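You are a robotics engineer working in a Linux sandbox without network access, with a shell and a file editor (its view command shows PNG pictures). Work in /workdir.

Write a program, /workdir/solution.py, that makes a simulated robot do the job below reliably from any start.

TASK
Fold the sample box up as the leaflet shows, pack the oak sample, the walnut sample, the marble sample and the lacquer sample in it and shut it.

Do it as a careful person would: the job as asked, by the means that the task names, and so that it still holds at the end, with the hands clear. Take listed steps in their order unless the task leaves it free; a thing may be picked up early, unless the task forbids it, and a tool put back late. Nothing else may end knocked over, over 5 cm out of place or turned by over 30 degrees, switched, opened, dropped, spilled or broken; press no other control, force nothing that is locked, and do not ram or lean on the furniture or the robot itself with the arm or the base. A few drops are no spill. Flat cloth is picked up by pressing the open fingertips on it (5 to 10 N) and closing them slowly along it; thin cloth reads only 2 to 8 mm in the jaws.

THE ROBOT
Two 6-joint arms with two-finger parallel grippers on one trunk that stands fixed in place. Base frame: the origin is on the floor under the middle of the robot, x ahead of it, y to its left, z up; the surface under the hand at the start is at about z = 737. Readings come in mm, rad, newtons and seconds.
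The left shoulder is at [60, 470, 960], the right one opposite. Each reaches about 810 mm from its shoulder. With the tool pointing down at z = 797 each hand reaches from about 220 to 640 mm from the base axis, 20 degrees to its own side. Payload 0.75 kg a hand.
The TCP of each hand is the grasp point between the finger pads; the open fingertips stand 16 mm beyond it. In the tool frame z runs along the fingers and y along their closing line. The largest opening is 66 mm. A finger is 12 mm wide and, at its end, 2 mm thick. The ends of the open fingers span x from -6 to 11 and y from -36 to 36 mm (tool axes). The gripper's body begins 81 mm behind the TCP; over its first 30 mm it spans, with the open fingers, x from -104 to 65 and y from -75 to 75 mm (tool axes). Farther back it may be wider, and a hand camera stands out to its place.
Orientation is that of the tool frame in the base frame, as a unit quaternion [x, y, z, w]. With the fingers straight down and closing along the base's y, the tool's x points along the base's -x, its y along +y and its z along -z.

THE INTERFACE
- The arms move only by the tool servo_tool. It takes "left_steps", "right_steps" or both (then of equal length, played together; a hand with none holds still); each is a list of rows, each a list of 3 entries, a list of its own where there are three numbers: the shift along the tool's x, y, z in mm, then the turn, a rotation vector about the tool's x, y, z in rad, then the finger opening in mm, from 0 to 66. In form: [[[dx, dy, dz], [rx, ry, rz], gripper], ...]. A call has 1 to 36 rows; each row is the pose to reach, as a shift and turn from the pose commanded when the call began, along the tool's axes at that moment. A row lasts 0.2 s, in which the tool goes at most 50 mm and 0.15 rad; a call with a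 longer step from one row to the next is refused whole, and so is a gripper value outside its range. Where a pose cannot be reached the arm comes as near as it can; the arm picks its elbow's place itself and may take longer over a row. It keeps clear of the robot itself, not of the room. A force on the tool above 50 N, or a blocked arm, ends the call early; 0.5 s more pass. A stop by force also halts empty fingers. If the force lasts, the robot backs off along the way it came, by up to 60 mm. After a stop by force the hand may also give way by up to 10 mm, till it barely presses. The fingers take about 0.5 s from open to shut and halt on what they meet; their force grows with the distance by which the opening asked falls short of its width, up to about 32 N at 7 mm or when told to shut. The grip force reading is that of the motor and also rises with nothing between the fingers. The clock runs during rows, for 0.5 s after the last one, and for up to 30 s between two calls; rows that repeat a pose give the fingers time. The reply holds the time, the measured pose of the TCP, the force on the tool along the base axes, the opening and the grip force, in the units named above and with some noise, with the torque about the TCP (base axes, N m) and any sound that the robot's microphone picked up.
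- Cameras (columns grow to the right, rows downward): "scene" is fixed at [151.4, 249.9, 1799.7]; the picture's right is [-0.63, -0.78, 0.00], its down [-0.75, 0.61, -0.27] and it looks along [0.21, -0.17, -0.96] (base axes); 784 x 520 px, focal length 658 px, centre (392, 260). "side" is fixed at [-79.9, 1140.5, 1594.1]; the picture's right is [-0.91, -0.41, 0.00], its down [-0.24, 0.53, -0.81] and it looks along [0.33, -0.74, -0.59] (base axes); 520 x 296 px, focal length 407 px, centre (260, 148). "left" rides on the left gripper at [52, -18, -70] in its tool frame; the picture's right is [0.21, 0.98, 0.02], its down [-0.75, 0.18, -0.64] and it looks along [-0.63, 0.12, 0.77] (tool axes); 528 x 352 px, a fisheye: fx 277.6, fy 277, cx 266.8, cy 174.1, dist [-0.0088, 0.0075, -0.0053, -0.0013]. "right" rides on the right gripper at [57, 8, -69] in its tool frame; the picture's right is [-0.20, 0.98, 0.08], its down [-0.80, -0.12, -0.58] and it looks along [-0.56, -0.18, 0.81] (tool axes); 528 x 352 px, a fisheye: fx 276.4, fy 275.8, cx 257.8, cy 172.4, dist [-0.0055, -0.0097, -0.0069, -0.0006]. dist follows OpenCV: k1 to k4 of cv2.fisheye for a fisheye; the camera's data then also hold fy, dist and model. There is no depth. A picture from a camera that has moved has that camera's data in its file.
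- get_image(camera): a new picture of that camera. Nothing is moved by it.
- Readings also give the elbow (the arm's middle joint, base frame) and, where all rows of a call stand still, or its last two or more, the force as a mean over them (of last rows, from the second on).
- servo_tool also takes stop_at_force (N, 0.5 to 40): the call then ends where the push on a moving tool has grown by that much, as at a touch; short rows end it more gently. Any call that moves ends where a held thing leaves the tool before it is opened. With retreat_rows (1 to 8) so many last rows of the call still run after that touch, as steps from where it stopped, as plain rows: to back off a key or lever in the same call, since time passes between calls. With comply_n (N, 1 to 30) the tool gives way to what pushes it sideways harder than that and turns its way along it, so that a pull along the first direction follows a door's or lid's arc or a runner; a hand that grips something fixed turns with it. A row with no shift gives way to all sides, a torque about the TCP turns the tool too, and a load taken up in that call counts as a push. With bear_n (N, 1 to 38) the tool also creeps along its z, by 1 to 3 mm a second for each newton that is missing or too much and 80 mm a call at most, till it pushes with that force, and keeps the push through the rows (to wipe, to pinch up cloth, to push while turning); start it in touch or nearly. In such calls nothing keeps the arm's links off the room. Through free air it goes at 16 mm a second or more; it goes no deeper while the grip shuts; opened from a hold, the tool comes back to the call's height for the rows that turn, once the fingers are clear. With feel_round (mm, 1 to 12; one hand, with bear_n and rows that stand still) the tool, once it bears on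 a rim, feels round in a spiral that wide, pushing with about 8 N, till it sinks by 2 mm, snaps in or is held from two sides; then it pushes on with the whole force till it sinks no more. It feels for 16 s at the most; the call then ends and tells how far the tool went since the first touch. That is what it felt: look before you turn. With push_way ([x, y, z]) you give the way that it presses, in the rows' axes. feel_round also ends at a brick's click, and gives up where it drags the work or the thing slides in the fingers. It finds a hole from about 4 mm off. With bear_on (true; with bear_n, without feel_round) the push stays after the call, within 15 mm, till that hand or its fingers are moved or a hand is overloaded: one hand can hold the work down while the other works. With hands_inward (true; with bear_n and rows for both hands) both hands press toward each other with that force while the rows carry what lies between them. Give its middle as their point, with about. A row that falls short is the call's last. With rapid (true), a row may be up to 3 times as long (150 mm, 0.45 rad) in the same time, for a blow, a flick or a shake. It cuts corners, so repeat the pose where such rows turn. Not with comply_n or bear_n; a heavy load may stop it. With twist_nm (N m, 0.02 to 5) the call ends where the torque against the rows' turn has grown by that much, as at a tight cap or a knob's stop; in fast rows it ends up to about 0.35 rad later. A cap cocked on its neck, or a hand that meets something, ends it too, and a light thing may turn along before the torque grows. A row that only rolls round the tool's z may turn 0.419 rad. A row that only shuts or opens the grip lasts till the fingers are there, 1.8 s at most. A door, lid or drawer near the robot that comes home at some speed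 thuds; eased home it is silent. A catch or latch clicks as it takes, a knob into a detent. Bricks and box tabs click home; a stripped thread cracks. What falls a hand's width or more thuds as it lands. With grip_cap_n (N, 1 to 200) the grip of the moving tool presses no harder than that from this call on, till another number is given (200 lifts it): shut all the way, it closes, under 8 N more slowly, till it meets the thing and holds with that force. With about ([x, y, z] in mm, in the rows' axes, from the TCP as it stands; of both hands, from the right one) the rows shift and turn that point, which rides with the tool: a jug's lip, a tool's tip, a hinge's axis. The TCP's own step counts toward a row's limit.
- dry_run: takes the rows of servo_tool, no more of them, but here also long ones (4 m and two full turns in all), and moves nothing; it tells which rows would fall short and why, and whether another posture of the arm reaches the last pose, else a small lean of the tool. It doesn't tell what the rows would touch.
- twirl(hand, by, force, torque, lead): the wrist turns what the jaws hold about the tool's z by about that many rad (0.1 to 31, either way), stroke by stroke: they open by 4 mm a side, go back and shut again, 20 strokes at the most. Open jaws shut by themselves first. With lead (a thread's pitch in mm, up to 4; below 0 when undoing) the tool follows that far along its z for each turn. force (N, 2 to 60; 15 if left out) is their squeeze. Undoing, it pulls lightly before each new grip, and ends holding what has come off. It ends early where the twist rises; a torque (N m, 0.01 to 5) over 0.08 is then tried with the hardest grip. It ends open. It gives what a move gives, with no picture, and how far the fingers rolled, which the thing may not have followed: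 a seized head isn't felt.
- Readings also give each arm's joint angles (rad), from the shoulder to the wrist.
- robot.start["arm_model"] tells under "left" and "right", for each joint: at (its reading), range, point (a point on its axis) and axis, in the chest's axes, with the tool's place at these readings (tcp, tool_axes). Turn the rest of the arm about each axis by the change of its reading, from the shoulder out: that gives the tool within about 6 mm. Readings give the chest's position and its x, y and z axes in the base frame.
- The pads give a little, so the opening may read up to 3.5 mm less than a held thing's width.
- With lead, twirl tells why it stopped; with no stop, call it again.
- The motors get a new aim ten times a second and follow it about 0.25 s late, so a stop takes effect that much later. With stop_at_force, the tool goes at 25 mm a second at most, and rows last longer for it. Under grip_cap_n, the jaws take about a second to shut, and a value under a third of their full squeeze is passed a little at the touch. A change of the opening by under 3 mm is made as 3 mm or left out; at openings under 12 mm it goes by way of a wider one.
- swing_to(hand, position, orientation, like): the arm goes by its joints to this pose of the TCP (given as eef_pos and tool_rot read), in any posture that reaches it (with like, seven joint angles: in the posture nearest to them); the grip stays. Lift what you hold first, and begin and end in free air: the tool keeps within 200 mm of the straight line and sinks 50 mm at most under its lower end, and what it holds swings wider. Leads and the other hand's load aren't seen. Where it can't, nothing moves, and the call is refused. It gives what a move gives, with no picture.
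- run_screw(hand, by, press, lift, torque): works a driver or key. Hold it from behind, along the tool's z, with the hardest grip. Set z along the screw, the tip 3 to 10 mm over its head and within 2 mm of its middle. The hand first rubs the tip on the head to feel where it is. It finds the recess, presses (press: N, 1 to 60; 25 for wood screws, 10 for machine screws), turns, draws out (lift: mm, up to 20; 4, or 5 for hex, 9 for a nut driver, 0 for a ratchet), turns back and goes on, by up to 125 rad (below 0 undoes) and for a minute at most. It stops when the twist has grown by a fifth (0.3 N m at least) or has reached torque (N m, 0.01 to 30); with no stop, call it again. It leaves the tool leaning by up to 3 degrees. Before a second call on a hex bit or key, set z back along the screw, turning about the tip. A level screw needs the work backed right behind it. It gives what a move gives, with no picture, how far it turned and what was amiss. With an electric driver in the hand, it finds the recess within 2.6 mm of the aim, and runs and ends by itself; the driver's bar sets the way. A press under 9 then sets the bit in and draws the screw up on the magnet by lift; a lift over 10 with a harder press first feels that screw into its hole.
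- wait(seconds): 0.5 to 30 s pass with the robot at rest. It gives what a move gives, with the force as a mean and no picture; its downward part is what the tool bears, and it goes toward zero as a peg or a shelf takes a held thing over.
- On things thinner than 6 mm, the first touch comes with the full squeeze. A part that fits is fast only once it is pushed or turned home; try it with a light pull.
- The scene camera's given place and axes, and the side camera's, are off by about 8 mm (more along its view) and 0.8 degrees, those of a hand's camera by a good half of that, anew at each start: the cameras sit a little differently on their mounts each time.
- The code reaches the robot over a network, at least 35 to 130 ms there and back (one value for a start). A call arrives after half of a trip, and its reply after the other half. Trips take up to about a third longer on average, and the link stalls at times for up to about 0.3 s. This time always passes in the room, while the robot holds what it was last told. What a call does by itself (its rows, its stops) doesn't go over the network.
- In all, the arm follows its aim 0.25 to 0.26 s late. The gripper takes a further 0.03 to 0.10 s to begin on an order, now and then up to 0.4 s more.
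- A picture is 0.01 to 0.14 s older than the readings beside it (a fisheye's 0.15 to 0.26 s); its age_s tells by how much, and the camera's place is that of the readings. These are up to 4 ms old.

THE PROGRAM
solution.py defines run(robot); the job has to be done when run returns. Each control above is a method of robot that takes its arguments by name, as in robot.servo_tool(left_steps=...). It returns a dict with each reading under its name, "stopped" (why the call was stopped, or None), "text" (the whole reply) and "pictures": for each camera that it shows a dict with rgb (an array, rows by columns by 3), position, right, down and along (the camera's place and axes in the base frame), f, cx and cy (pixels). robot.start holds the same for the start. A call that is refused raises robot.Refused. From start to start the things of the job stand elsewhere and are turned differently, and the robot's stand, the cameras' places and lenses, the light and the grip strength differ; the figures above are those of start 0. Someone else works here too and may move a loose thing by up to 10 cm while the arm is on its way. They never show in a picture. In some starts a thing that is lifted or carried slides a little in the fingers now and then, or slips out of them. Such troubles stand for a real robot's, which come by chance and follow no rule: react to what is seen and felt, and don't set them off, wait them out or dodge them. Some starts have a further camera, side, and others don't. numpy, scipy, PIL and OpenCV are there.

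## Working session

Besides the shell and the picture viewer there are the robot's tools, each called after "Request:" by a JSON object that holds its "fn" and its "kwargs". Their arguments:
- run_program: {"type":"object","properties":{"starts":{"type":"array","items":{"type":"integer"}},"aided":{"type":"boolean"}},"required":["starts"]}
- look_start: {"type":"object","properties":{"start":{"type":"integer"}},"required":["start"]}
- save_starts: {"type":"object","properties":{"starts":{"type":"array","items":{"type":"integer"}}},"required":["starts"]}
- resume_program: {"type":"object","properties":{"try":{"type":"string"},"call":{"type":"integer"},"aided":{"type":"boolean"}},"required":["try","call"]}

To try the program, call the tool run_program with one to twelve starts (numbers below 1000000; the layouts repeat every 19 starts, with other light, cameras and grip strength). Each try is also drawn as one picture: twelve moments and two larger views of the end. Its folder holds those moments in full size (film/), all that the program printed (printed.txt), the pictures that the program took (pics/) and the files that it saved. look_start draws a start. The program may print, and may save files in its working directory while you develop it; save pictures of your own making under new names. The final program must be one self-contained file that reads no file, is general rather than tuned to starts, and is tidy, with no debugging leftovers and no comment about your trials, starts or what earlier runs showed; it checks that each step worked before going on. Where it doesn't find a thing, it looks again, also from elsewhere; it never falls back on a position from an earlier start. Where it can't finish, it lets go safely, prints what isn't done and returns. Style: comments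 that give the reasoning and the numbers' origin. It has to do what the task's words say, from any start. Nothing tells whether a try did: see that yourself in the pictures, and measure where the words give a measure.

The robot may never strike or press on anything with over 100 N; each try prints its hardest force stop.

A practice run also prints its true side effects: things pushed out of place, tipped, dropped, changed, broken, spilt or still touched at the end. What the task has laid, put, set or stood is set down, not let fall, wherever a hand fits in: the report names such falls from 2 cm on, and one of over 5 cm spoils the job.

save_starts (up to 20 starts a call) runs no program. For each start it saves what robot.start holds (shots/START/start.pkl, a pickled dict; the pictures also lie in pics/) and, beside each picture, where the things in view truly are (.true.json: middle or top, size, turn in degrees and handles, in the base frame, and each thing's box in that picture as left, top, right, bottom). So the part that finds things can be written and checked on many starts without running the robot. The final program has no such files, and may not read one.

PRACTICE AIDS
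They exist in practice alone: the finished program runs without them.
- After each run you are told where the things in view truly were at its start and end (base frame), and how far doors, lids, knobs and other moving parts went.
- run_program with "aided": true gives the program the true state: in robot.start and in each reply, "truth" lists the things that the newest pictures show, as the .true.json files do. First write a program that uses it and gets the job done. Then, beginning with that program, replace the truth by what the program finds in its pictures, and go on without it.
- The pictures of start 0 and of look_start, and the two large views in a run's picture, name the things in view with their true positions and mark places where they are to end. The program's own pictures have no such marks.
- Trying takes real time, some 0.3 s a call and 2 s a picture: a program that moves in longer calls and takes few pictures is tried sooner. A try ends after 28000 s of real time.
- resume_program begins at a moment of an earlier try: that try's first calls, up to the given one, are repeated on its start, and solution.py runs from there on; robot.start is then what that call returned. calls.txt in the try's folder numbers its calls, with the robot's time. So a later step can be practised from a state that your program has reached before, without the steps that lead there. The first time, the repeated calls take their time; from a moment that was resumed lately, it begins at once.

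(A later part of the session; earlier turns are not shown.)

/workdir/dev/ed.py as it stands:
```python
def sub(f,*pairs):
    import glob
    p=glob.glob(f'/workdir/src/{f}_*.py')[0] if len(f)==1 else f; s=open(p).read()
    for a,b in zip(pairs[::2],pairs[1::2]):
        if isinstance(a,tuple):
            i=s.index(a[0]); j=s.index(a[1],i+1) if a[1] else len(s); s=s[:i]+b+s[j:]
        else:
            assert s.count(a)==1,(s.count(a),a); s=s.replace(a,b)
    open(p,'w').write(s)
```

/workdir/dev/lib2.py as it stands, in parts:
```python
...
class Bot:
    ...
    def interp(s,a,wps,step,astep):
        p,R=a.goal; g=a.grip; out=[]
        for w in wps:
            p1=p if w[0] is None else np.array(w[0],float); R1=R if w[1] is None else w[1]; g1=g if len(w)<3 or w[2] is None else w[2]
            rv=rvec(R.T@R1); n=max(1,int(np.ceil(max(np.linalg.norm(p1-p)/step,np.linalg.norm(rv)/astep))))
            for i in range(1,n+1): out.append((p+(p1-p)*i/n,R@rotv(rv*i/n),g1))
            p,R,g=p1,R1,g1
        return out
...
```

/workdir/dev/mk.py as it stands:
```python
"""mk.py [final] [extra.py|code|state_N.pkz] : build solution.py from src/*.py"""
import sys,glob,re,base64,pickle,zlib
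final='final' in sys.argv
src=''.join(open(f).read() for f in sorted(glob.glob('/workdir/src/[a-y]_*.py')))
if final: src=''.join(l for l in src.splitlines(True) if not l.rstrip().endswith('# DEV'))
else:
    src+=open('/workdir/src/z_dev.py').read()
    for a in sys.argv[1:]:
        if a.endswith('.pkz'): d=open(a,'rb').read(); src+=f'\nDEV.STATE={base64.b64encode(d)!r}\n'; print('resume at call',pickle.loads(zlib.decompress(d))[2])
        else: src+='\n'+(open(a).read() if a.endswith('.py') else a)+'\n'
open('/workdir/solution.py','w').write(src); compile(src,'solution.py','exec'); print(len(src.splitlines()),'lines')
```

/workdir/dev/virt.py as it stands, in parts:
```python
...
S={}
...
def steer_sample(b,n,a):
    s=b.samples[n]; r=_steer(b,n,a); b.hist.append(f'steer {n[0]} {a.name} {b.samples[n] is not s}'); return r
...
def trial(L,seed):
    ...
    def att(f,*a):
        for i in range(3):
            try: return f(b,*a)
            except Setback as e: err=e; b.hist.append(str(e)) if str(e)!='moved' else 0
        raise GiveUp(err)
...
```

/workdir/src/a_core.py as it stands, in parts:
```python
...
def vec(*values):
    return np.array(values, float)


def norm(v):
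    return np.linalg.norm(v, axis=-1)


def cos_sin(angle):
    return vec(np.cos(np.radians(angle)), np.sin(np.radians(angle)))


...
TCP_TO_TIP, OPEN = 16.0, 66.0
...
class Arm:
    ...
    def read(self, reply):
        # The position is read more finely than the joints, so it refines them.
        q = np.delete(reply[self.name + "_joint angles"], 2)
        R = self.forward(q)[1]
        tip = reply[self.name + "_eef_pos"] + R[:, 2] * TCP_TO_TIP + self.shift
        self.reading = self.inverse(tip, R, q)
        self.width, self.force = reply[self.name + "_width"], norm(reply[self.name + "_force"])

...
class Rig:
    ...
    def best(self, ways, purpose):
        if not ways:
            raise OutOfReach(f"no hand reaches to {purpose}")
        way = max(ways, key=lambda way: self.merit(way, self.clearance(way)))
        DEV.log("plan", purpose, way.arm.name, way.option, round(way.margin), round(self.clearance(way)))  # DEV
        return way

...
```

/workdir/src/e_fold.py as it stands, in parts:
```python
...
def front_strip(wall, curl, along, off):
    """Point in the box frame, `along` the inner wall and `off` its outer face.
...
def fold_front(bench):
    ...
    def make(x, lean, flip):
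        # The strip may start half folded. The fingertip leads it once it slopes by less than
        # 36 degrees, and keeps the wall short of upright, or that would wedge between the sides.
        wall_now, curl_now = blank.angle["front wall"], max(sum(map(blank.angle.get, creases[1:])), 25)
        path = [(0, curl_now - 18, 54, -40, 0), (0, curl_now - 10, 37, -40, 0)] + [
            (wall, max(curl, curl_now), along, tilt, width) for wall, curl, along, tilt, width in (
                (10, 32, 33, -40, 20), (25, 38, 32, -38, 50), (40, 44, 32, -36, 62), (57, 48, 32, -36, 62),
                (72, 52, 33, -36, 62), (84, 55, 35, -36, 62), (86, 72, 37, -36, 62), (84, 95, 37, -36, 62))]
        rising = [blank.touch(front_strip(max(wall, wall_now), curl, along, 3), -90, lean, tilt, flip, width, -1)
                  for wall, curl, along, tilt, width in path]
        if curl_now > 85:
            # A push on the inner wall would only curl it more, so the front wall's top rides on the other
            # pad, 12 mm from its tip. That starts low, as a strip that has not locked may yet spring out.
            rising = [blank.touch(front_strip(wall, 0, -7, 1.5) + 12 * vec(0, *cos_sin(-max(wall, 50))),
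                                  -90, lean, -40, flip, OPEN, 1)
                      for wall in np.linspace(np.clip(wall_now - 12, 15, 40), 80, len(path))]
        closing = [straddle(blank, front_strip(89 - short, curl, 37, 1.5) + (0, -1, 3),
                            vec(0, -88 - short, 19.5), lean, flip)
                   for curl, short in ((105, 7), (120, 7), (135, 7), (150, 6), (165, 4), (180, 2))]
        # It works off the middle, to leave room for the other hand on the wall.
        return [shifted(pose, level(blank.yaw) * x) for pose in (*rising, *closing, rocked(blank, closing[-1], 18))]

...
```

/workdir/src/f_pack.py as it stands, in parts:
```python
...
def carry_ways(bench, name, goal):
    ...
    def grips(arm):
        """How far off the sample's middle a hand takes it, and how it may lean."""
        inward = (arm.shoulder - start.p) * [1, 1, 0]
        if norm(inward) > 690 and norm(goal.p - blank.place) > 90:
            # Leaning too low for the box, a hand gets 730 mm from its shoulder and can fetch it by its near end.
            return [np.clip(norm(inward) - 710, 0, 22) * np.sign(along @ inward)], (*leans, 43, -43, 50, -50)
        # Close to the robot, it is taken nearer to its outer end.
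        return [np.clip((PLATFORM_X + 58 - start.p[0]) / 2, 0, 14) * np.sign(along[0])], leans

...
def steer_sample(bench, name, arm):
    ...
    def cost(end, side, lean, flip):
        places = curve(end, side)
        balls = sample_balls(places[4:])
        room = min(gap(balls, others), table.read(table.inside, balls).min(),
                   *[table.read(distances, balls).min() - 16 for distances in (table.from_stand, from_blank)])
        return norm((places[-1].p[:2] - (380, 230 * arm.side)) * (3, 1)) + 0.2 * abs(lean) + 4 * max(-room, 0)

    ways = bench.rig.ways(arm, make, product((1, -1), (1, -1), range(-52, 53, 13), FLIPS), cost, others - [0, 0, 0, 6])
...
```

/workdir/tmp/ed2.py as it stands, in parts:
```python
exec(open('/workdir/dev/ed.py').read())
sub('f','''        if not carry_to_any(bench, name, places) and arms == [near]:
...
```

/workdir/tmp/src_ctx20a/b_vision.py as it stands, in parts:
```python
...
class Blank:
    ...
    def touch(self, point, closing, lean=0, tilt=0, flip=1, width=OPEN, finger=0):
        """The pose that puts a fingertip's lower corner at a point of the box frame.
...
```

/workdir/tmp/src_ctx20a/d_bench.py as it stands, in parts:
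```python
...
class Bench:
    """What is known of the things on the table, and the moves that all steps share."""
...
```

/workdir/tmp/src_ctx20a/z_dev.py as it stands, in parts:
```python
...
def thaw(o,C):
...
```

```bash
cd /workdir && cat > tmp/ed3.py <<'E'
exec(open('/workdir/dev/ed.py').read())
sub('e','''            rising = [blank.touch(front_strip(wall, 0, -7, 1.5) + 12 * vec(0, *cos_sin(-max(wall, 50))),
                                  -90, lean, -40, flip, OPEN, 1)
''','''            rising = [blank.touch(front_strip(wall, 0, np.interp(wall, (15, 40), (7, -7)), 1.5)
                                  + 12 * vec(0, *cos_sin(-max(wall, 50))), -90, lean, -40, flip, OPEN, 1)
''')
E
python3 tmp/ed3.py; sed -n 420,600p src/e_fold.py; sleep 200; cat tmp/v0.txt tmp/v1.txt | cut -c1-3 | sort | uniq -c; grep -hv ^OK tmp/v0.txt tmp/v1.txt | cut -c1-260
```

```text
        DEV.state(bench, "over", arm)  # DEV
        rig.wait(SET_TIME)
        rig.move(arm, way.poses[-4:], step=12, dwell=3, touching=True)
        bench.leave(arm, -45 * arm.goal.R[:, 2])
        holder.push = np.zeros(3)
        rig.move(holder, grip.poses[:1], dwell=2, touching=True)
        bench.leave(holder, UP * 50)
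        bench.look(arm, *look_at_lid(blank))
    check(bench, "back wall", 28, 100)


def fold_in_jaws(bench, panel, point, rest, least, lid_to=None):
    """Leaflet, step 7: grip a wing or the flap of the raised lid and turn it with the hand.

    The lid would dodge a push, but not a twist. It may be led to the slope `lid_to`
    meanwhile, to keep the hand within reach.
    """
    blank, rig, arm = bench.blank, bench.rig, bench.rig.left
    over = overbend(bench, panel, rest)

    def make(first_lean, last_lean, flip):
        start, wall = blank.angle[panel], blank.angle["back wall"]
        low = wall if lid_to is None else min(wall, lid_to - blank.angle["lid"])

        def at(angle, wall, width=0):
            lean = np.interp(angle, [80, 160], [first_lean, last_lean])
            return blank.folded({panel: angle, "back wall": wall}).pinch(panel, point, 90, lean, flip, width)

        end = min(wall, low + 12)
        return [at(start, wall, 50),
                *[at(start + (over - start) * part, wall + (low - wall) * part) for part in np.linspace(0, 1, 9)],
                at((over + rest) / 2, low), at(rest, end), at(rest, end, 30)]

    if blank.angle[panel] < least:
        # A hand that leans away from a wing's crease has more room between wing and lid.
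        ways = rig.ways(arm, make, product(range(-18, 19, 9), range(-45, 46, 9), FLIPS),
                        lambda first, last, flip: 0.2 * abs(first) + 1.2 * abs(last + 36 * np.sign(point[0])))
        way = bench.held(f"fold the {panel}", ways, BOX_HOLDS, look_at_lid(blank))
        bench.reach(way, -(360 - point[1]) * way.poses[0].R[:, 2])
        bench.expect({**{name: blank.angle[name] for name in ("back wall", "lid", "flap")}, panel: rest})
        rig.move(arm, way.poses[1:2], dwell=4, touching=True, grip_cap_n=200)
        DEV.state(bench, "grip", arm)  # DEV
        rig.move(arm, way.poses[2:-3], step=8, touching=True)
        DEV.state(bench, "over", arm)  # DEV
        rig.wait(SET_TIME)
        rig.move(arm, way.poses[-3:], step=8, dwell=3, touching=True)
        bench.leave(arm, -(360 - point[1]) * arm.goal.R[:, 2])
        bench.look(arm, *look_at_lid(blank))
    check(bench, panel, least, 110)


def lid_at(blank, slope, flap=None):
    """The box with its lid at a slope; the back wall gives way first, up to upright."""
    wall = min(slope - max(blank.angle["lid"], 6), 90)
    return blank.folded({"back wall": wall, "lid": slope - wall, "flap": flap or blank.angle["flap"]})


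AJAR = 150  # the lid's slope at which the wings are in and the flap is well above the wall


def shut_lid(bench):
    """Leaflet, step 8: bring the lid over, tuck the flap in and press the lid flush."""
    blank, rig = bench.blank, bench.rig
    if lid_slope(blank) < 168:
        swing_lid_over(bench)
        DEV.mark(bench, len(STEPS) - 1, "swung")  # DEV
        tuck_flap(bench)
    else:
        press_lid(bench)
    bench.look(rig.right, -40, 50, spread=125, height=160)  # from low down, a raised lid sticks out
    if lid_slope(blank) < 176:
        raise Setback("the lid is not flush")


def swing_lid_over(bench):
    """Two left fingertips push the lid over from behind, and keep it ajar."""
    blank, rig, arm = bench.blank, bench.rig, bench.rig.left

    def make(last_lean, flip):
        return [blank.touch(lid_point(lid_at(blank, slope), 95), 0,
                            np.interp(slope, [40, AJAR], [62, last_lean]), 0, flip)
                for slope in np.linspace(min(lid_slope(blank), AJAR) - 10, AJAR, 12)]

    if bench.setbacks:  # a tuck that failed may have bent the flap back
        bench.expect({"back wall": blank.angle["back wall"], "lid": blank.angle["lid"], "flap": 66})
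        bench.look(arm, *look_at_lid(blank))
    swept = np.vstack([lid_at(blank, slope).balls() for slope in (120, 135, AJAR)])
    swept = swept[swept[:, 2] > blank.place[2] + 80]
    ways = [way._replace(balls=np.vstack([way.balls, swept]))
            for way in rig.ways(arm, make, product((48, 58), FLIPS))]
    way = bench.held("swing the lid over", ways, [WALL_TOP], look_at_lid(blank))
    bench.reach(way, -70 * way.poses[0].R[:, 2])
    bench.expect({"back wall": 88, "lid": AJAR - 90})
    rig.move(arm, way.poses[1:], step=10, touching=True)
    DEV.state(bench, "over", arm)  # DEV
    bench.leave(bench.holder, -50 * bench.holder.goal.R[:, 2])
    bench.release()
    bench.look(rig.right, -70, 70)
    if lid_slope(blank) < AJAR - 9:
        raise Setback("a wing has caught on a side wall")


def tuck_flap(bench):
    """One right fingertip takes the lid over, the other bends the flap in behind the front wall.

    The flap has to be past 96 degrees to get in. It then springs back against the wall,
    which holds the lid shut.
    """
    blank, rig, arm, stop = bench.blank, bench.rig, bench.rig.right, bench.rig.left

    def make(lean, flip):
        def on_lid(slope, tilt):
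            return blank.touch(lid_point(lid_at(blank, slope), 140), -90, lean, tilt, flip, OPEN, -1)

        def on_both(slope, flap):
            box = lid_at(blank, slope, flap)
            return straddle(blank, lid_point(box, 140), lid_point(box, 23, "flap"), lean, flip)

        # The jaws close well above the flap, or its edge could catch on the outer pad.
        above = min(blank.angle["flap"], 66) - 22
        return [on_lid(AJAR - 7, -18), on_lid(158, -18), on_lid(158, 22 - above / 2),
                *[on_both(158, flap) for flap in np.linspace(above, 118, 4)], on_both(165, 118), on_both(171, 112),
                *pressing(blank, lean, flip)]

    def behind(lean, flip):
        return [blank.touch(vec(0, y, z), 0, lean, 0, flip) for y, z in ((112, 6), (97, 3), (97, 0))]

    way = rig.best(rig.ways(arm, make, product(LEANS, FLIPS), lambda lean, flip: 0.4 * abs(lean)), "tuck the flap in")
    backing = rig.best(rig.ways(stop, behind, product((45, 55), FLIPS), lambda lean, flip: 0.1 * lean), "back the box")
    bench.reach(way, -30 * way.poses[0].R[:, 2])
    bench.expect({"back wall": 90, "lid": 68})
    rig.move(arm, way.poses[1:2], step=6, touching=True, grip_cap_n=200)
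    DEV.state(bench, "low", arm)  # DEV
    # The tuck pushes the box backward, so the left fingertips go and stand behind it.
    bench.leave(stop, -70 * stop.goal.R[:, 2])
    bench.reach(backing, -70 * backing.poses[0].R[:, 2])
    rig.move(stop, backing.poses[1:2], step=5, touching=True)
    stop.push = -12 * UP
    rig.move(stop, backing.poses[2:])
    DEV.state(bench, "stop", stop)  # DEV
    arm.push = 5 * level(blank.yaw + 90) - 2 * UP
    rig.move(arm, way.poses[2:7], step=4, turn=0.06, dwell=2)
    rig.insist(arm)
    DEV.state(bench, "bent", arm)  # DEV
    if arm.width > arm.goal.width + 11:
        raise Setback("the flap was not bent in")
    rig.move(arm, way.poses[7:9], step=4)
    DEV.state(bench, "in", arm)  # DEV
    press_flush(bench, way)
    bench.leave(stop, -70 * stop.goal.R[:, 2])
    bench.rest(stop)


def pressing(blank, lean, flip):
    """One fingertip on the lid and one on the front wall, since the lid has no stop of its own."""
    return [straddle(blank, vec(0, -53, lid), vec(0, -83, wall), lean, flip) for lid, wall in ((64, 56), (51, 51))]


def press_lid(bench):
    """Press down a lid that has crept up with its flap still in."""
    way = bench.alone("press the lid", bench.rig.ways(
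        bench.rig.right, lambda lean, flip: pressing(bench.blank, lean, flip), product(LEANS, FLIPS),
        lambda lean, flip: 0.4 * abs(lean)))
    bench.rig.travel(way.arm, shifted(way.poses[0], UP * 45), way.q, bench.things())
    press_flush(bench, way)


def press_flush(bench, way):
    rig, arm = bench.rig, way.arm
    arm.push = -4 * UP
    rig.move(arm, way.poses[-2:], step=4)
    rig.insist(arm, UP)
    DEV.state(bench, "flush", arm)  # DEV
    short = arm.pose.p[2] - arm.goal.p[2]
    rig.wait(SET_TIME)
    bench.blank.angle.update({"back wall": 88, "lid": 92, "flap": 88})
    bench.unsure = {"back wall": 92, "lid": 96}  # they can only have sprung back
    bench.leave(arm, UP * 50)
    if short > 4:
        raise Setback("something holds the lid up")
      1 BAD
     39 OK 
BAD 10:21 166s mr43 | lr10 | MOVED walnut [589.  95.] 124 | steer w left True | steer w right False | no hand can carry the walnut sample | or3 | steer w left False | steer w right False | no hand can carry the walnut sample | steer w left False | steer w righ
```

```bash
cd /workdir && grep -h steer tmp/v0.txt tmp/v1.txt | cut -c1-330; cat > tmp/t21.py <<'E'
__name__='x'
exec(open('/workdir/dev/virt.py').read())
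b=thaw(pickle.loads(zlib.decompress(open(S[10],'rb').read()))[0],{}); b.hist=[]
print({k:(s.p,s.yaw) for k,s in b.samples.items()})
b.samples['walnut']=b.samples['walnut']._replace(p=vec(589,95,736.2))
b.samples['marble']=b.samples['marble']._replace(p=vec(550,-220,736.2)); b.samples['lacquer']=b.samples['lacquer']._replace(p=vec(590,-300,736.2))
def al(s,p,w):
    for x in w: print(x.option,round(x.margin),round(x.cost))
    return s.rig.best(w,p)
Bench.alone=al
steer_sample(b,'walnut',b.rig.left); print(b.samples['walnut'])
E
python3 tmp/t21.py
```

```text
OK  12:20 24s or10 | wr27 | MOVED marble [622. 144.] 152 | ll28 | lr14 | or7 | wr4 | steer m left True | ml12 | lr3
BAD 10:21 166s mr43 | lr10 | MOVED walnut [589.  95.] 124 | steer w left True | steer w right False | no hand can carry the walnut sample | or3 | steer w left False | steer w right False | no hand can carry the walnut sample | steer w left False | steer w right False | no hand can carry the walnut sample | steer w left False | s
OK  12:20 24s or10 | wr27 | MOVED marble [622. 144.] 152 | ll28 | lr14 | or7 | wr4 | steer m left True | ml12 | lr3
OK  0:21 62s lr48 | or31 | MOVED walnut [569. -72.] 56 | steer w right True | steer w left False | no hand can carry the walnut sample | mr19 | or8 | steer w right True | steer w left False | no hand can carry the walnut sample | steer w right True | wr5 | mr9 | lr6
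{'oak': (array([ 627.  , -153.  ,  736.23]), 68), 'walnut': (array([510.  , 144.  , 736.23]), 124), 'marble': (array([ 450.  , -105.  ,  736.23]), 88), 'lacquer': (array([531.  ,  -9.  , 736.23]), 120)}
(1, 1, -26, -1) 7 843
(1, 1, -13, -1) 12 841
(1, -1, -52, 1) 1 773
(1, -1, -52, -1) 9 773
(1, -1, -39, 1) 6 771
(1, -1, -39, -1) 6 771
Sample(p=array([632.93, 150.23, 736.2 ]), yaw=164, size=array([47., 60., 18.]), colour=array([ 0.3 , -0.03, -0.26], dtype=float32), score=np.float32(0.9270912))
```

```bash
cd /workdir && pkill -f virt.py; cat > tmp/ed4.py <<'E'
exec(open('/workdir/dev/ed.py').read())
sub('f','''        if norm(inward) > 690 and norm''','''        if norm(inward) > (640 if bench.setbacks > 1 else 690) and norm''',
'''        return norm((places[-1].p[:2] - (380, 230 * arm.side)) * (3, 1)) + 0.2 * abs(lean) + 4 * max(-room, 0)
''','''        # A hand grips a sample up to 600 mm from its shoulder if it lies crosswise, and 700 if lengthwise.
        inward = (arm.shoulder - places[-1].p)[:2]
        too_far = norm(inward) - 600 - abs(inward @ cos_sin(places[-1].yaw + 90)) / 7
        return (norm((places[-1].p[:2] - (380, 230 * arm.side)) * (3, 1)) + 6 * max(too_far, 0)
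                + 0.2 * abs(lean) + 4 * max(-room, 0))
''')
sub('/workdir/dev/virt.py','''        for i in range(3):
''','''        for i in range(5):
            b.setbacks=i
''')
E
python3 tmp/ed4.py; export OMP_NUM_THREADS=1 OPENBLAS_NUM_THREADS=1; (timeout 150 python3 dev/virt.py 10:21 12:20 > tmp/v0.txt 2>&1 &) ; timeout 150 python3 dev/virt.py 0:21 13:11 > tmp/v1.txt 2>&1; cat tmp/v0.txt tmp/v1.txt | cut -c1-400
```

```text
OK  10:21 8s mr43 | lr10 | MOVED walnut [589.  95.] 124 | steer w left True | wl2 | wr10 | or3 | wr4 | mr11 | lr7
OK  12:20 24s or10 | wr27 | MOVED marble [622. 144.] 152 | ll28 | lr14 | or7 | wr4 | steer m left True | ml12 | lr3
OK  0:21 13s lr48 | or31 | MOVED walnut [569. -72.] 56 | steer w right True | wr13 | mr34 | or8 | wr6 | mr8 | lr6
BAD 13:11 123s or48 | wr37 | MOVED marble [ 698. -134.] 156 | lr33 | or10 | wr7 | steer m right False | steer m left False | no hand can carry the marble sample | steer m right False | steer m left False | no hand can carry the marble sample | steer m right False | steer m left False | no hand can carry the marble sample | steer m right False | steer m left False | no hand can carry the marble sam
```

```bash
cd /workdir && pkill -f virt.py; python3 dev/mk.py final; grep -c DEV solution.py; awk 'length>120' solution.py | wc -l; wc solution.py; python3 -c "import solution"; python3 -m pyflakes solution.py 2>&1 | head; cp solution.py tmp/final_f.py; diff tmp/final_e.py solution.py | head -120
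```

```text
2612 lines
0
0
  2612  16072 126982 solution.py
python3.13: No module named pyflakes
513c513
<         for rise, aside in ((0, 0), (50, 0), (120, 0), (50, 100), (150, 150)):
---
>         for rise, aside in ((0, 0), (50, 0), (120, 0), (0, 120), (50, 100), (150, 150)):
515c515
<             if rise:
---
>             if rise or aside:
1726c1726,1727
<     pry(bench, arm, "inner wall", 46.5, (0,), 12)
---
>     # After a setback the edge may be lower than it looks, so now and then more is asked for.
>     pry(bench, arm, "inner wall", 46.5, (0,), 17 if bench.setbacks % 3 == 1 else 12)
1738,1741c1739,1745
<         if curl_now > 95:  # a push on the inner wall would only curl it more: push the wall itself
<             rising = [blank.touch(front_strip(wall, 0, -27, 1.5), -90, lean, -40, flip, OPEN, 1)
<                       for wall in np.linspace(wall_now - 10, 80, len(path))]
<         closing = [straddle(blank, front_strip(89 - short, max(curl, curl_now), 37, 1.5) + (0, -1, 3),
---
>         if curl_now > 85:
>             # A push on the inner wall would only curl it more, so the front wall's top rides on the other
>             # pad, 12 mm from its tip. That starts low, as a strip that has not locked may yet spring out.
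>             rising = [blank.touch(front_strip(wall, 0, np.interp(wall, (15, 40), (7, -7)), 1.5)
>                                   + 12 * vec(0, *cos_sin(-max(wall, 50))), -90, lean, -40, flip, OPEN, 1)
>                       for wall in np.linspace(np.clip(wall_now - 12, 15, 40), 80, len(path))]
>         closing = [straddle(blank, front_strip(89 - short, curl, 37, 1.5) + (0, -1, 3),
2356,2361c2360
<     along, inward = level(start.yaw + 90), min([arm.shoulder - start.p for arm in bench.rig.arms], key=norm)
<     # Close to the robot, it is taken nearer to its outer end.
<     off, leans = np.clip((PLATFORM_X + 58 - start.p[0]) / 2, 0, 14) * np.sign(along[0]), (0, 12, -12, 24, -24, 36, -36)
<     if norm(inward[:2]) > 695 and norm(goal.p - blank.place) > 90:
<         # Leaning too low for the box, a hand gets 730 mm from its shoulder and can fetch it by its near end.
<         off, leans = np.clip(norm(inward[:2]) - 710, 0, 22) * np.sign(along @ inward), (*leans, 43, -43, 50, -50)
---
>     along, leans = level(start.yaw + 90), (0, 12, -12, 24, -24, 36, -36)
2363c2362,2371
<     def make(lean, tilt, flip, half_turns):
---
>     def grips(arm):
>         """How far off the sample's middle a hand takes it, and how it may lean."""
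>         inward = (arm.shoulder - start.p) * [1, 1, 0]
>         if norm(inward) > (640 if bench.setbacks > 1 else 690) and norm(goal.p - blank.place) > 90:
>             # Leaning too low for the box, a hand gets 730 mm from its shoulder and can fetch it by its near end.
>             return [np.clip(norm(inward) - 710, 0, 22) * np.sign(along @ inward)], (*leans, 43, -43, 50, -50)
>         # Close to the robot, it is taken nearer to its outer end.
>         return [np.clip((PLATFORM_X + 58 - start.p[0]) / 2, 0, 14) * np.sign(along[0])], leans
> 
>     def make(off, lean, tilt, flip, half_turns):
2383,2384c2391,2392
<                 arm, make, product(leans, (0, 10, -10), FLIPS, (0, 1, -1)),
<                 lambda lean, tilt, flip, half_turns: 0.25 * abs(lean) + 1.5 * abs(tilt) + 2 * abs(half_turns),
---
>                 arm, make, product(*grips(arm), (0, 10, -10), FLIPS, (0, 1, -1)),
>                 lambda off, lean, tilt, flip, half_turns: 0.25 * abs(lean) + 1.5 * abs(tilt) + 2 * abs(half_turns),
2457,2458c2465,2466
<         if not carry_to_any(bench, name, places) and arms == [near]:
<             steer_sample(bench, name, near)
---
>         if not carry_to_any(bench, name, places) and len(arms) == 1:
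>             steer_sample(bench, name, arms[0])
2495c2503,2507
<         return norm((places[-1].p[:2] - (380, 230 * arm.side)) * (3, 1)) + 0.2 * abs(lean) + 4 * max(-room, 0)
---
>         # A hand grips a sample up to 600 mm from its shoulder if it lies crosswise, and 700 if lengthwise.
>         inward = (arm.shoulder - places[-1].p)[:2]
>         too_far = norm(inward) - 600 - abs(inward @ cos_sin(places[-1].yaw + 90)) / 7
>         return (norm((places[-1].p[:2] - (380, 230 * arm.side)) * (3, 1)) + 6 * max(too_far, 0)
>                 + 0.2 * abs(lean) + 4 * max(-room, 0))
```

Request:
{"fn": "run_program", "kwargs": {"starts": [6000,6001,6002,6003,6004,6005,6006,6009,6014,6016]}}

```text
start 6000: the program ran to its end; ended at 1893 s after 838 calls; force stops 0; side effects: none; picture: runs/160_start6000/film.png
truly, at the start (base frame, mm): sample box middle [472.0, 234.0, 736.0], turned 2.0 degrees; oak sample middle [567.0, -74.0, 744.0], turned 161.0 degrees; sample box inside top [472.0, 236.0, 737.0], turned 2.0 degrees; walnut sample middle [350.0, -78.0, 744.0], turned -57.0 degrees; marble sample middle [543.0, -199.0, 744.0], turned 155.0 degrees; lacquer sample middle [465.0, -111.0, 744.0], turned -110.0 degrees; sample box left side middle [357.0, 229.0, 736.0], turned to 0.0 degrees (shut 90.0, open 0.0); sample box front wall middle [477.0, 123.0, 736.0], turned to -0.0 degrees (shut 90.0, open 0.0); sample box left front ear middle [362.0, 117.0, 736.0], turned to -0.0 degrees (shut 90.0, open 0.0); sample box back wall middle [468.0, 345.0, 736.0], turned to -0.0 degrees (shut 90.0, open 0.0); sample box wall top middle [478.0, 96.0, 736.0], turned to -0.0 degrees (shut 90.0, open 0.0); sample box left back ear middle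 [352.0, 339.0, 736.0], turned to 0.0 degrees (shut 90.0, open 0.0); sample box inner wall middle [479.0, 69.0, 736.0], turned to 0.0 degrees (shut 90.0, open 0.0); sample box right side middle [588.0, 239.0, 736.0], turned to 0.0 degrees (shut 90.0, open 0.0); sample box right front ear middle [592.0, 126.0, 736.0], turned to -0.0 degrees (shut 90.0, open 0.0); sample box right back ear middle [583.0, 349.0, 736.0], turned to 0.0 degrees (shut 90.0, open 0.0)
truly, at the end (base frame, mm): sample box middle [403.0, -19.0, 736.0], turned 2.0 degrees; oak sample middle [436.0, 25.0, 747.0], turned -179.0 degrees; sample box inside top [403.0, -18.0, 737.0], turned 2.0 degrees; walnut sample middle [367.0, 18.0, 747.0], turned 2.0 degrees; marble sample middle [369.0, -51.0, 747.0], turned -178.0 degrees; lacquer sample middle [436.0, -48.0, 747.0], turned 2.0 degrees; sample box left front ear middle [343.0, -104.0, 760.0], turned to 89.6 degrees (shut 90.0, open 0.0); sample box wall top middle [406.0, -103.0, 784.0], turned to 89.0 degrees (shut 90.0, open 0.0); sample box front wall middle [406.0, -106.0, 760.0], turned to 89.4 degrees (shut 90.0, open 0.0); sample box inner wall middle [406.0, -99.0, 761.0], turned to 90.1 degrees (shut 90.0, open 0.0); sample box lid flap middle [405.0, -95.0, 764.0], turned to 86.9 degrees (shut 90.0, open 0.0); sample box left back ear middle [336.0, 62.0, 760.0], turned to 89.4 degrees (shut 90.0, open 0.0); sample box back wall middle [401.0, 68.0, 760.0], turned to 87.4 degrees (shut 90.0, open 0.0); sample box left side middle [312.0, -22.0, 760.0], turned to 89.6 degrees (shut 90.0, open 0.0); sample box left lid wing middle [317.0, -18.0, 765.0], turned to 92.5 degrees (shut 90.0, open 0.0); sample box right back ear middle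 [466.0, 66.0, 760.0], turned to 89.4 degrees (shut 90.0, open 0.0)
truly, parts that move: sample box left side turns from 90 (shut) to 0 (open) degrees: 0 at the start, 0 to 136 on the way, 89.6 at the end; sample box front wall turns from 90 (shut) to 0 (open) degrees: -0 at the start, -0.1 to 91.2 on the way, 89.4 at the end; sample box left front ear turns from 90 (shut) to 0 (open) degrees: -0 at the start, -3.1 to 141.6 on the way, 89.6 at the end; sample box back wall turns from 90 (shut) to 0 (open) degrees: -0 at the start, -2.2 to 90.6 on the way, 87.4 at the end; sample box wall top turns from 90 (shut) to 0 (open) degrees: -0 at the start, -0 to 94 on the way, 89 at the end; sample box left back ear turns from 90 (shut) to 0 (open) degrees: 0 at the start, -3.1 to 154.9 on the way, 89.4 at the end; sample box inner wall turns from 90 (shut) to 0 (open) degrees: 0 at the start, -0.3 to 123.4 on the way, 90.1 at the end; sample box right side turns from 90 (shut) to 0 (open) degrees: 0 at the start, 0 to 135.2 on the way, 89.6 at the end

start 6001: the program ran to its end; ended at 1215 s after 530 calls; force stops 0; side effects: none; picture: runs/160_start6001/film.png
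truly, at the start (base frame, mm): sample box middle [477.0, 244.0, 733.0], turned -3.0 degrees; oak sample middle [411.0, -27.0, 740.0], turned -142.0 degrees; sample box inside top [477.0, 245.0, 734.0], turned -3.0 degrees; walnut sample middle [282.0, -92.0, 740.0], turned 72.0 degrees; marble sample middle [298.0, 6.0, 740.0], turned -16.0 degrees; lacquer sample middle [535.0, -5.0, 740.0], turned 61.0 degrees; sample box back wall middle [482.0, 354.0, 733.0], turned to -0.0 degrees (shut 90.0, open 0.0); sample box left back ear middle [367.0, 359.0, 733.0], turned to 0.0 degrees (shut 90.0, open 0.0); sample box lid middle [487.0, 460.0, 733.0], turned to 0.0 degrees (shut 90.0, open 0.0); sample box right back ear middle [597.0, 349.0, 733.0], turned to 0.0 degrees (shut 90.0, open 0.0); sample box left side middle [361.0, 249.0, 733.0], turned to 0.0 degrees (shut 90.0, open 0.0); sample box left lid wing middle [381.0, 468.0, 733.0], turned to 0.0 degrees (shut 90.0, open 0.0); sample box right lid wing middle [592.0, 458.0, 733.0], turned to 0.0 degrees (shut 90.0, open 0.0); sample box right side middle [592.0, 239.0, 733.0], turned to 0.0 degrees (shut 90.0, open 0.0); leaflet middle [718.0, 438.0, 864.0], turned -91.0 degrees; sample box inner wall middle [469.0, 79.0, 733.0], turned to 0.0 degrees (shut 90.0, open 0.0)
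truly, at the end (base frame, mm): sample box middle [479.0, 242.0, 733.0], turned -3.0 degrees; oak sample middle [599.0, -145.0, 740.0], turned 118.0 degrees; sample box inside top [479.0, 244.0, 734.0], turned -3.0 degrees; walnut sample middle [537.0, -231.0, 740.0], turned 117.0 degrees; marble sample middle [298.0, 6.0, 740.0], turned -16.0 degrees; lacquer sample middle [535.0, -5.0, 740.0], turned 61.0 degrees; sample box left back ear middle [369.0, 357.0, 733.0], turned to 0.0 degrees (shut 90.0, open 0.0); sample box left lid wing middle [384.0, 466.0, 733.0], turned to 0.0 degrees (shut 90.0, open 0.0); sample box left side middle [364.0, 247.0, 733.0], turned to 0.0 degrees (shut 90.0, open 0.0); sample box back wall middle [484.0, 353.0, 733.0], turned to -0.0 degrees (shut 90.0, open 0.0); sample box lid middle [489.0, 458.0, 733.0], turned to 0.0 degrees (shut 90.0, open 0.0); sample box left front ear middle [359.0, 135.0, 733.0], turned to 0.0 degrees (shut 90.0, open 0.0); sample box lid flap middle [493.0, 559.0, 733.0], turned to 0.0 degrees (shut 90.0, open 0.0); sample box right back ear middle [600.0, 347.0, 733.0], turned to 0.0 degrees (shut 90.0, open 0.0); sample box front wall middle [474.0, 132.0, 733.0], turned to 0.0 degrees (shut 90.0, open 0.0); sample box right lid wing middle [595.0, 457.0, 733.0], turned to 0.0 degrees (shut 90.0, open 0.0)
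truly, parts that move: sample box back wall turns from 90 (shut) to 0 (open) degrees: -0 at the start, -0 to -0 on the way, -0 at the end; sample box left back ear turns from 90 (shut) to 0 (open) degrees: 0 at the start, 0 to 0 on the way, 0 at the end; sample box lid turns from 90 (shut) to 0 (open) degrees: 0 at the start, 0 to 0 on the way, 0 at the end; sample box right back ear turns from 90 (shut) to 0 (open) degrees: 0 at the start, 0 to 0 on the way, 0 at the end; sample box left side turns from 90 (shut) to 0 (open) degrees: 0 at the start, 0 to 0 on the way, 0 at the end; sample box left lid wing turns from 90 (shut) to 0 (open) degrees: 0 at the start, 0 to 0 on the way, 0 at the end; sample box right lid wing turns from 90 (shut) to 0 (open) degrees: 0 at the start, 0 to 0 on the way, 0 at the end; sample box right side turns from 90 (shut) to 0 (open) degrees: 0 at the start, 0 to 0 on the way, 0 at the end
Could not calibrate the hands: the lacquer sample has moved.
Not done: calibrate the hands; fold the left side; fold the right side; fold the right back ear; fold the left back ear; calibrate the hands again; fold the right front ear; fold the left front ear; fold and lock the front wall; raise the back wall; fold the right wing; fold the left wing; fold the flap; pack the oak sample; pack the walnut sample; pack the marble sample; pack the lacquer sample; shut the box

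start 6002: the program ran to its end; ended at 1958 s after 838 calls; force stops 1, the hardest at 50 N; side effects: none; picture: runs/160_start6002/film.png
truly, at the start (base frame, mm): sample box middle [377.0, 114.0, 732.0], turned 15.0 degrees; oak sample middle [571.0, -119.0, 740.0], turned 102.0 degrees; sample box inside top [377.0, 116.0, 734.0], turned 15.0 degrees; walnut sample middle [369.0, -152.0, 740.0], turned 68.0 degrees; marble sample middle [468.0, -107.0, 740.0], turned -100.0 degrees; lacquer sample middle [302.0, -263.0, 740.0], turned -154.0 degrees; sample box left side middle [266.0, 84.0, 732.0], turned to 0.0 degrees (shut 90.0, open 0.0); sample box front wall middle [406.0, 7.0, 732.0], turned to -0.0 degrees (shut 90.0, open 0.0); sample box inner wall middle [420.0, -45.0, 732.0], turned to 0.0 degrees (shut 90.0, open 0.0); sample box left front ear middle [295.0, -24.0, 732.0], turned to -0.0 degrees (shut 90.0, open 0.0); sample box wall top middle [413.0, -19.0, 732.0], turned to -0.0 degrees (shut 90.0, open 0.0); sample box back wall middle [349.0, 221.0, 732.0], turned to -0.0 degrees (shut 90.0, open 0.0); sample box left back ear middle [237.0, 191.0, 732.0], turned to 0.0 degrees (shut 90.0, open 0.0); sample box right side middle [489.0, 144.0, 732.0], turned to 0.0 degrees (shut 90.0, open 0.0); sample box right front ear middle [518.0, 36.0, 732.0], turned to -0.0 degrees (shut 90.0, open 0.0); sample box right back ear middle [460.0, 251.0, 732.0], turned to 0.0 degrees (shut 90.0, open 0.0)
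truly, at the end (base frame, mm): sample box middle [394.0, -36.0, 732.0], turned 0.0 degrees; oak sample middle [428.0, 6.0, 743.0], turned -178.0 degrees; sample box inside top [394.0, -34.0, 734.0], turned 0.0 degrees; walnut sample middle [361.0, 7.0, 743.0], turned -178.0 degrees; marble sample middle [363.0, -65.0, 743.0], turned -1.0 degrees; lacquer sample middle [428.0, -66.0, 743.0], turned -179.0 degrees; sample box wall top middle [395.0, -119.0, 780.0], turned to 88.1 degrees (shut 90.0, open 0.0); sample box left front ear middle [332.0, -120.0, 757.0], turned to 89.6 degrees (shut 90.0, open 0.0); sample box front wall middle [395.0, -123.0, 756.0], turned to 89.4 degrees (shut 90.0, open 0.0); sample box inner wall middle [395.0, -116.0, 757.0], turned to 91.1 degrees (shut 90.0, open 0.0); sample box lid flap middle [395.0, -111.0, 761.0], turned to 86.9 degrees (shut 90.0, open 0.0); sample box right front ear middle [457.0, -119.0, 757.0], turned to 89.6 degrees (shut 90.0, open 0.0); sample box left back ear middle [329.0, 47.0, 756.0], turned to 89.4 degrees (shut 90.0, open 0.0); sample box left side middle [303.0, -36.0, 756.0], turned to 89.6 degrees (shut 90.0, open 0.0); sample box left lid wing middle [308.0, -32.0, 762.0], turned to 92.8 degrees (shut 90.0, open 0.0); sample box lid middle [394.0, -29.0, 780.0], turned to 92.7 degrees (shut 90.0, open 0.0)
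truly, parts that move: sample box left side turns from 90 (shut) to 0 (open) degrees: 0 at the start, 0 to 135.8 on the way, 89.6 at the end; sample box front wall turns from 90 (shut) to 0 (open) degrees: -0 at the start, -0.1 to 90.6 on the way, 89.4 at the end; sample box inner wall turns from 90 (shut) to 0 (open) degrees: 0 at the start, -0.3 to 123.5 on the way, 91.1 at the end; sample box left front ear turns from 90 (shut) to 0 (open) degrees: -0 at the start, -2.8 to 143.3 on the way, 89.6 at the end; sample box wall top turns from 90 (shut) to 0 (open) degrees: -0 at the start, -0 to 94 on the way, 88.1 at the end; sample box back wall turns from 90 (shut) to 0 (open) degrees: -0 at the start, -2.6 to 90.6 on the way, 87.4 at the end; sample box left back ear turns from 90 (shut) to 0 (open) degrees: 0 at the start, -2.8 to 154.8 on the way, 89.4 at the end; sample box right side turns from 90 (shut) to 0 (open) degrees: 0 at the start, 0 to 133 on the way, 89.6 at the end

start 6003: the program ran to its end; ended at 1730 s after 698 calls; force stops 0; side effects: none; picture: runs/160_start6003/film.png
truly, at the start (base frame, mm): sample box middle [333.0, 52.0, 734.0], turned -7.0 degrees; oak sample middle [384.0, -182.0, 743.0], turned -89.0 degrees; sample box inside top [333.0, 54.0, 736.0], turned -7.0 degrees; walnut sample middle [507.0, -234.0, 743.0], turned 175.0 degrees; marble sample middle [267.0, -312.0, 743.0], turned -133.0 degrees; lacquer sample middle [491.0, -394.0, 743.0], turned -43.0 degrees; sample box front wall middle [320.0, -58.0, 734.0], turned to -0.0 degrees (shut 90.0, open 0.0); sample box right side middle [448.0, 39.0, 734.0], turned to 0.0 degrees (shut 90.0, open 0.0); sample box wall top middle [317.0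, -85.0, 734.0], turned to -0.0 degrees (shut 90.0, open 0.0); sample box right front ear middle [435.0, -73.0, 734.0], turned to -0.0 degrees (shut 90.0, open 0.0); sample box inner wall middle [314.0, -112.0, 734.0], turned to 0.0 degrees (shut 90.0, open 0.0); sample box left side middle [218.0, 66.0, 734.0], turned to 0.0 degrees (shut 90.0, open 0.0); sample box back wall middle [346.0, 162.0, 734.0], turned to -0.0 degrees (shut 90.0, open 0.0); sample box left front ear middle [205.0, -46.0, 734.0], turned to -0.0 degrees (shut 90.0, open 0.0); sample box right back ear middle [461.0, 148.0, 734.0], turned to 0.0 degrees (shut 90.0, open 0.0); sample box left back ear middle [231.0, 175.0, 734.0], turned to 0.0 degrees (shut 90.0, open 0.0)
truly, at the end (base frame, mm): sample box middle [402.0, -31.0, 734.0], turned 0.0 degrees; oak sample middle [436.0, 6.0, 746.0], turned -1.0 degrees; sample box inside top [402.0, -30.0, 736.0], turned 0.0 degrees; walnut sample middle [371.0, 8.0, 746.0], turned 180.0 degrees; marble sample middle [369.0, -59.0, 746.0], turned 179.0 degrees; lacquer sample middle [437.0, -65.0, 746.0], turned 0.0 degrees; sample box left front ear middle [339.0, -115.0, 759.0], turned to 89.6 degrees (shut 90.0, open 0.0); sample box wall top middle [401.0, -115.0, 782.0], turned to 92.6 degrees (shut 90.0, open 0.0); sample box front wall middle [401.0, -118.0, 759.0], turned to 89.4 degrees (shut 90.0, open 0.0); sample box inner wall middle [401.0, -111.0, 759.0], turned to 86.5 degrees (shut 90.0, open 0.0); sample box lid flap middle [401.0, -107.0, 762.0], turned to 86.8 degrees (shut 90.0, open 0.0); sample box right front ear middle [464.0, -115.0, 759.0], turned to 89.6 degrees (shut 90.0, open 0.0); sample box left back ear middle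 [337.0, 52.0, 759.0], turned to 89.4 degrees (shut 90.0, open 0.0); sample box back wall middle [402.0, 56.0, 759.0], turned to 87.4 degrees (shut 90.0, open 0.0); sample box left side middle [310.0, -31.0, 759.0], turned to 89.5 degrees (shut 90.0, open 0.0); sample box left lid wing middle [316.0, -27.0, 764.0], turned to 92.5 degrees (shut 90.0, open 0.0)
truly, parts that move: sample box front wall turns from 90 (shut) to 0 (open) degrees: -0 at the start, -0.1 to 93.9 on the way, 89.4 at the end; sample box right side turns from 90 (shut) to 0 (open) degrees: 0 at the start, 0 to 135 on the way, 89.5 at the end; sample box wall top turns from 90 (shut) to 0 (open) degrees: -0 at the start, -0 to 93.5 on the way, 92.6 at the end; sample box right front ear turns from 90 (shut) to 0 (open) degrees: -0 at the start, -1.4 to 144.1 on the way, 89.6 at the end; sample box inner wall turns from 90 (shut) to 0 (open) degrees: 0 at the start, -0.1 to 108.6 on the way, 86.5 at the end; sample box left side turns from 90 (shut) to 0 (open) degrees: 0 at the start, 0 to 135.3 on the way, 89.5 at the end; sample box back wall turns from 90 (shut) to 0 (open) degrees: -0 at the start, -0.4 to 90.6 on the way, 87.4 at the end; sample box left front ear turns from 90 (shut) to 0 (open) degrees: -0 at the start, -1.9 to 143 on the way, 89.6 at the end

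start 6004: the program ran to its end; ended at 1869 s after 793 calls; force stops 0; side effects: none; picture: runs/160_start6004/film.png
truly, at the start (base frame, mm): sample box middle [489.0, 228.0, 738.0], turned 12.0 degrees; oak sample middle [308.0, -141.0, 746.0], turned -9.0 degrees; sample box inside top [489.0, 229.0, 740.0], turned 12.0 degrees; walnut sample middle [508.0, -53.0, 746.0], turned 55.0 degrees; marble sample middle [348.0, -17.0, 746.0], turned -122.0 degrees; lacquer sample middle [447.0, -187.0, 746.0], turned -153.0 degrees; sample box left side middle [376.0, 203.0, 738.0], turned to 0.0 degrees (shut 90.0, open 0.0); sample box left front ear middle [400.0, 93.0, 738.0], turned to -0.0 degrees (shut 90.0, open 0.0); sample box left back ear middle [353.0, 311.0, 738.0], turned to 0.0 degrees (shut 90.0, open 0.0); sample box front wall middle [512.0, 119.0, 738.0], turned to -0.0 degrees (shut 90.0, open 0.0); sample box wall top middle [518.0, 93.0, 738.0], turned to -0.0 degrees (shut 90.0, open 0.0); sample box inner wall middle [523.0, 66.0, 738.0], turned to 0.0 degrees (shut 90.0, open 0.0); sample box back wall middle [466.0, 336.0, 738.0], turned to -0.0 degrees (shut 90.0, open 0.0); sample box left lid wing middle [340.0, 420.0, 738.0], turned to 0.0 degrees (shut 90.0, open 0.0); sample box right side middle [602.0, 252.0, 738.0], turned to 0.0 degrees (shut 90.0, open 0.0); sample box right front ear middle [625.0, 142.0, 738.0], turned to -0.0 degrees (shut 90.0, open 0.0)
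truly, at the end (base frame, mm): sample box middle [392.0, -42.0, 738.0], turned -1.0 degrees; oak sample middle [426.0, 1.0, 749.0], turned -2.0 degrees; sample box inside top [392.0, -40.0, 740.0], turned -1.0 degrees; walnut sample middle [360.0, 2.0, 749.0], turned 179.0 degrees; marble sample middle [358.0, -71.0, 749.0], turned -3.0 degrees; lacquer sample middle [424.0, -71.0, 749.0], turned -2.0 degrees; sample box wall top middle [391.0, -126.0, 786.0], turned to 89.8 degrees (shut 90.0, open 0.0); sample box left front ear middle [328.0, -124.0, 763.0], turned to 89.6 degrees (shut 90.0, open 0.0); sample box front wall middle [391.0, -129.0, 763.0], turned to 89.4 degrees (shut 90.0, open 0.0); sample box inner wall middle [391.0, -122.0, 763.0], turned to 89.3 degrees (shut 90.0, open 0.0); sample box lid flap middle [391.0, -117.0, 766.0], turned to 86.8 degrees (shut 90.0, open 0.0); sample box right front ear middle [453.0, -126.0, 763.0], turned to 89.6 degrees (shut 90.0, open 0.0); sample box left side middle [301.0, -40.0, 763.0], turned to 89.6 degrees (shut 90.0, open 0.0); sample box left lid wing middle [305.0, -37.0, 768.0], turned to 90.3 degrees (shut 90.0, open 0.0); sample box left back ear middle [329.0, 43.0, 763.0], turned to 89.4 degrees (shut 90.0, open 0.0); sample box lid middle [392.0, -35.0, 786.0], turned to 92.8 degrees (shut 90.0, open 0.0)
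truly, parts that move: sample box left side turns from 90 (shut) to 0 (open) degrees: 0 at the start, 0 to 135.7 on the way, 89.6 at the end; sample box left front ear turns from 90 (shut) to 0 (open) degrees: -0 at the start, -2.6 to 143.5 on the way, 89.6 at the end; sample box left back ear turns from 90 (shut) to 0 (open) degrees: 0 at the start, -2.6 to 153.6 on the way, 89.4 at the end; sample box front wall turns from 90 (shut) to 0 (open) degrees: -0 at the start, -0.1 to 93.4 on the way, 89.4 at the end; sample box wall top turns from 90 (shut) to 0 (open) degrees: -0 at the start, -0 to 93.8 on the way, 89.8 at the end; sample box inner wall turns from 90 (shut) to 0 (open) degrees: 0 at the start, -0.3 to 123.3 on the way, 89.3 at the end; sample box back wall turns from 90 (shut) to 0 (open) degrees: -0 at the start, -1.8 to 90.6 on the way, 87.4 at the end; sample box left lid wing turns from 90 (shut) to 0 (open) degrees: 0 at the start, -0.2 to 152.8 on the way, 90.3 at the end

start 6005: the program ran to its end; ended at 1648 s after 675 calls; force stops 0; side effects: none; picture: runs/160_start6005/film.png
truly, at the start (base frame, mm): sample box middle [373.0, 128.0, 738.0], turned -12.0 degrees; oak sample middle [449.0, -283.0, 745.0], turned 145.0 degrees; sample box inside top [373.0, 130.0, 740.0], turned -12.0 degrees; walnut sample middle [561.0, -149.0, 745.0], turned -105.0 degrees; marble sample middle [254.0, -151.0, 745.0], turned -112.0 degrees; lacquer sample middle [224.0, -258.0, 745.0], turned 69.0 degrees; sample box front wall middle [350.0, 20.0, 738.0], turned to -0.0 degrees (shut 90.0, open 0.0); sample box wall top middle [345.0, -7.0, 738.0], turned to -0.0 degrees (shut 90.0, open 0.0); sample box inner wall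 middle [339.0, -33.0, 738.0], turned to 0.0 degrees (shut 90.0, open 0.0); sample box left front ear middle [237.0, 42.0, 738.0], turned to -0.0 degrees (shut 90.0, open 0.0); sample box right front ear middle [463.0, -5.0, 738.0], turned to -0.0 degrees (shut 90.0, open 0.0); sample box left side middle [260.0, 152.0, 738.0], turned to 0.0 degrees (shut 90.0, open 0.0); sample box right side middle [486.0, 105.0, 738.0], turned to 0.0 degrees (shut 90.0, open 0.0); sample box back wall middle [395.0, 237.0, 738.0], turned to -0.0 degrees (shut 90.0, open 0.0); sample box left back ear middle [282.0, 260.0, 738.0], turned to 0.0 degrees (shut 90.0, open 0.0); sample box right back ear middle [508.0, 213.0, 738.0], turned to 0.0 degrees (shut 90.0, open 0.0)
truly, at the end (base frame, mm): sample box middle [398.0, -34.0, 738.0], turned 0.0 degrees; oak sample middle [432.0, 11.0, 748.0], turned -178.0 degrees; sample box inside top [398.0, -32.0, 740.0], turned 0.0 degrees; walnut sample middle [366.0, 12.0, 748.0], turned 1.0 degrees; marble sample middle [366.0, -64.0, 748.0], turned 1.0 degrees; lacquer sample middle [434.0, -61.0, 748.0], turned 0.0 degrees; sample box left front ear middle [336.0, -118.0, 762.0], turned to 89.6 degrees (shut 90.0, open 0.0); sample box wall top middle [399.0, -118.0, 786.0], turned to 90.2 degrees (shut 90.0, open 0.0); sample box front wall middle [399.0, -121.0, 762.0], turned to 89.4 degrees (shut 90.0, open 0.0); sample box inner wall middle [399.0, -114.0, 763.0], turned to 89.0 degrees (shut 90.0, open 0.0); sample box lid flap middle [398.0, -109.0, 766.0], turned to 86.8 degrees (shut 90.0, open 0.0); sample box right front ear middle [461.0, -117.0, 762.0], turned to 89.6 degrees (shut 90.0, open 0.0); sample box left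 back ear middle [333.0, 49.0, 762.0], turned to 89.4 degrees (shut 90.0, open 0.0); sample box back wall middle [397.0, 54.0, 762.0], turned to 87.4 degrees (shut 90.0, open 0.0); sample box left side middle [306.0, -35.0, 762.0], turned to 89.6 degrees (shut 90.0, open 0.0); sample box left lid wing middle [312.0, -31.0, 767.0], turned to 92.3 degrees (shut 90.0, open 0.0)
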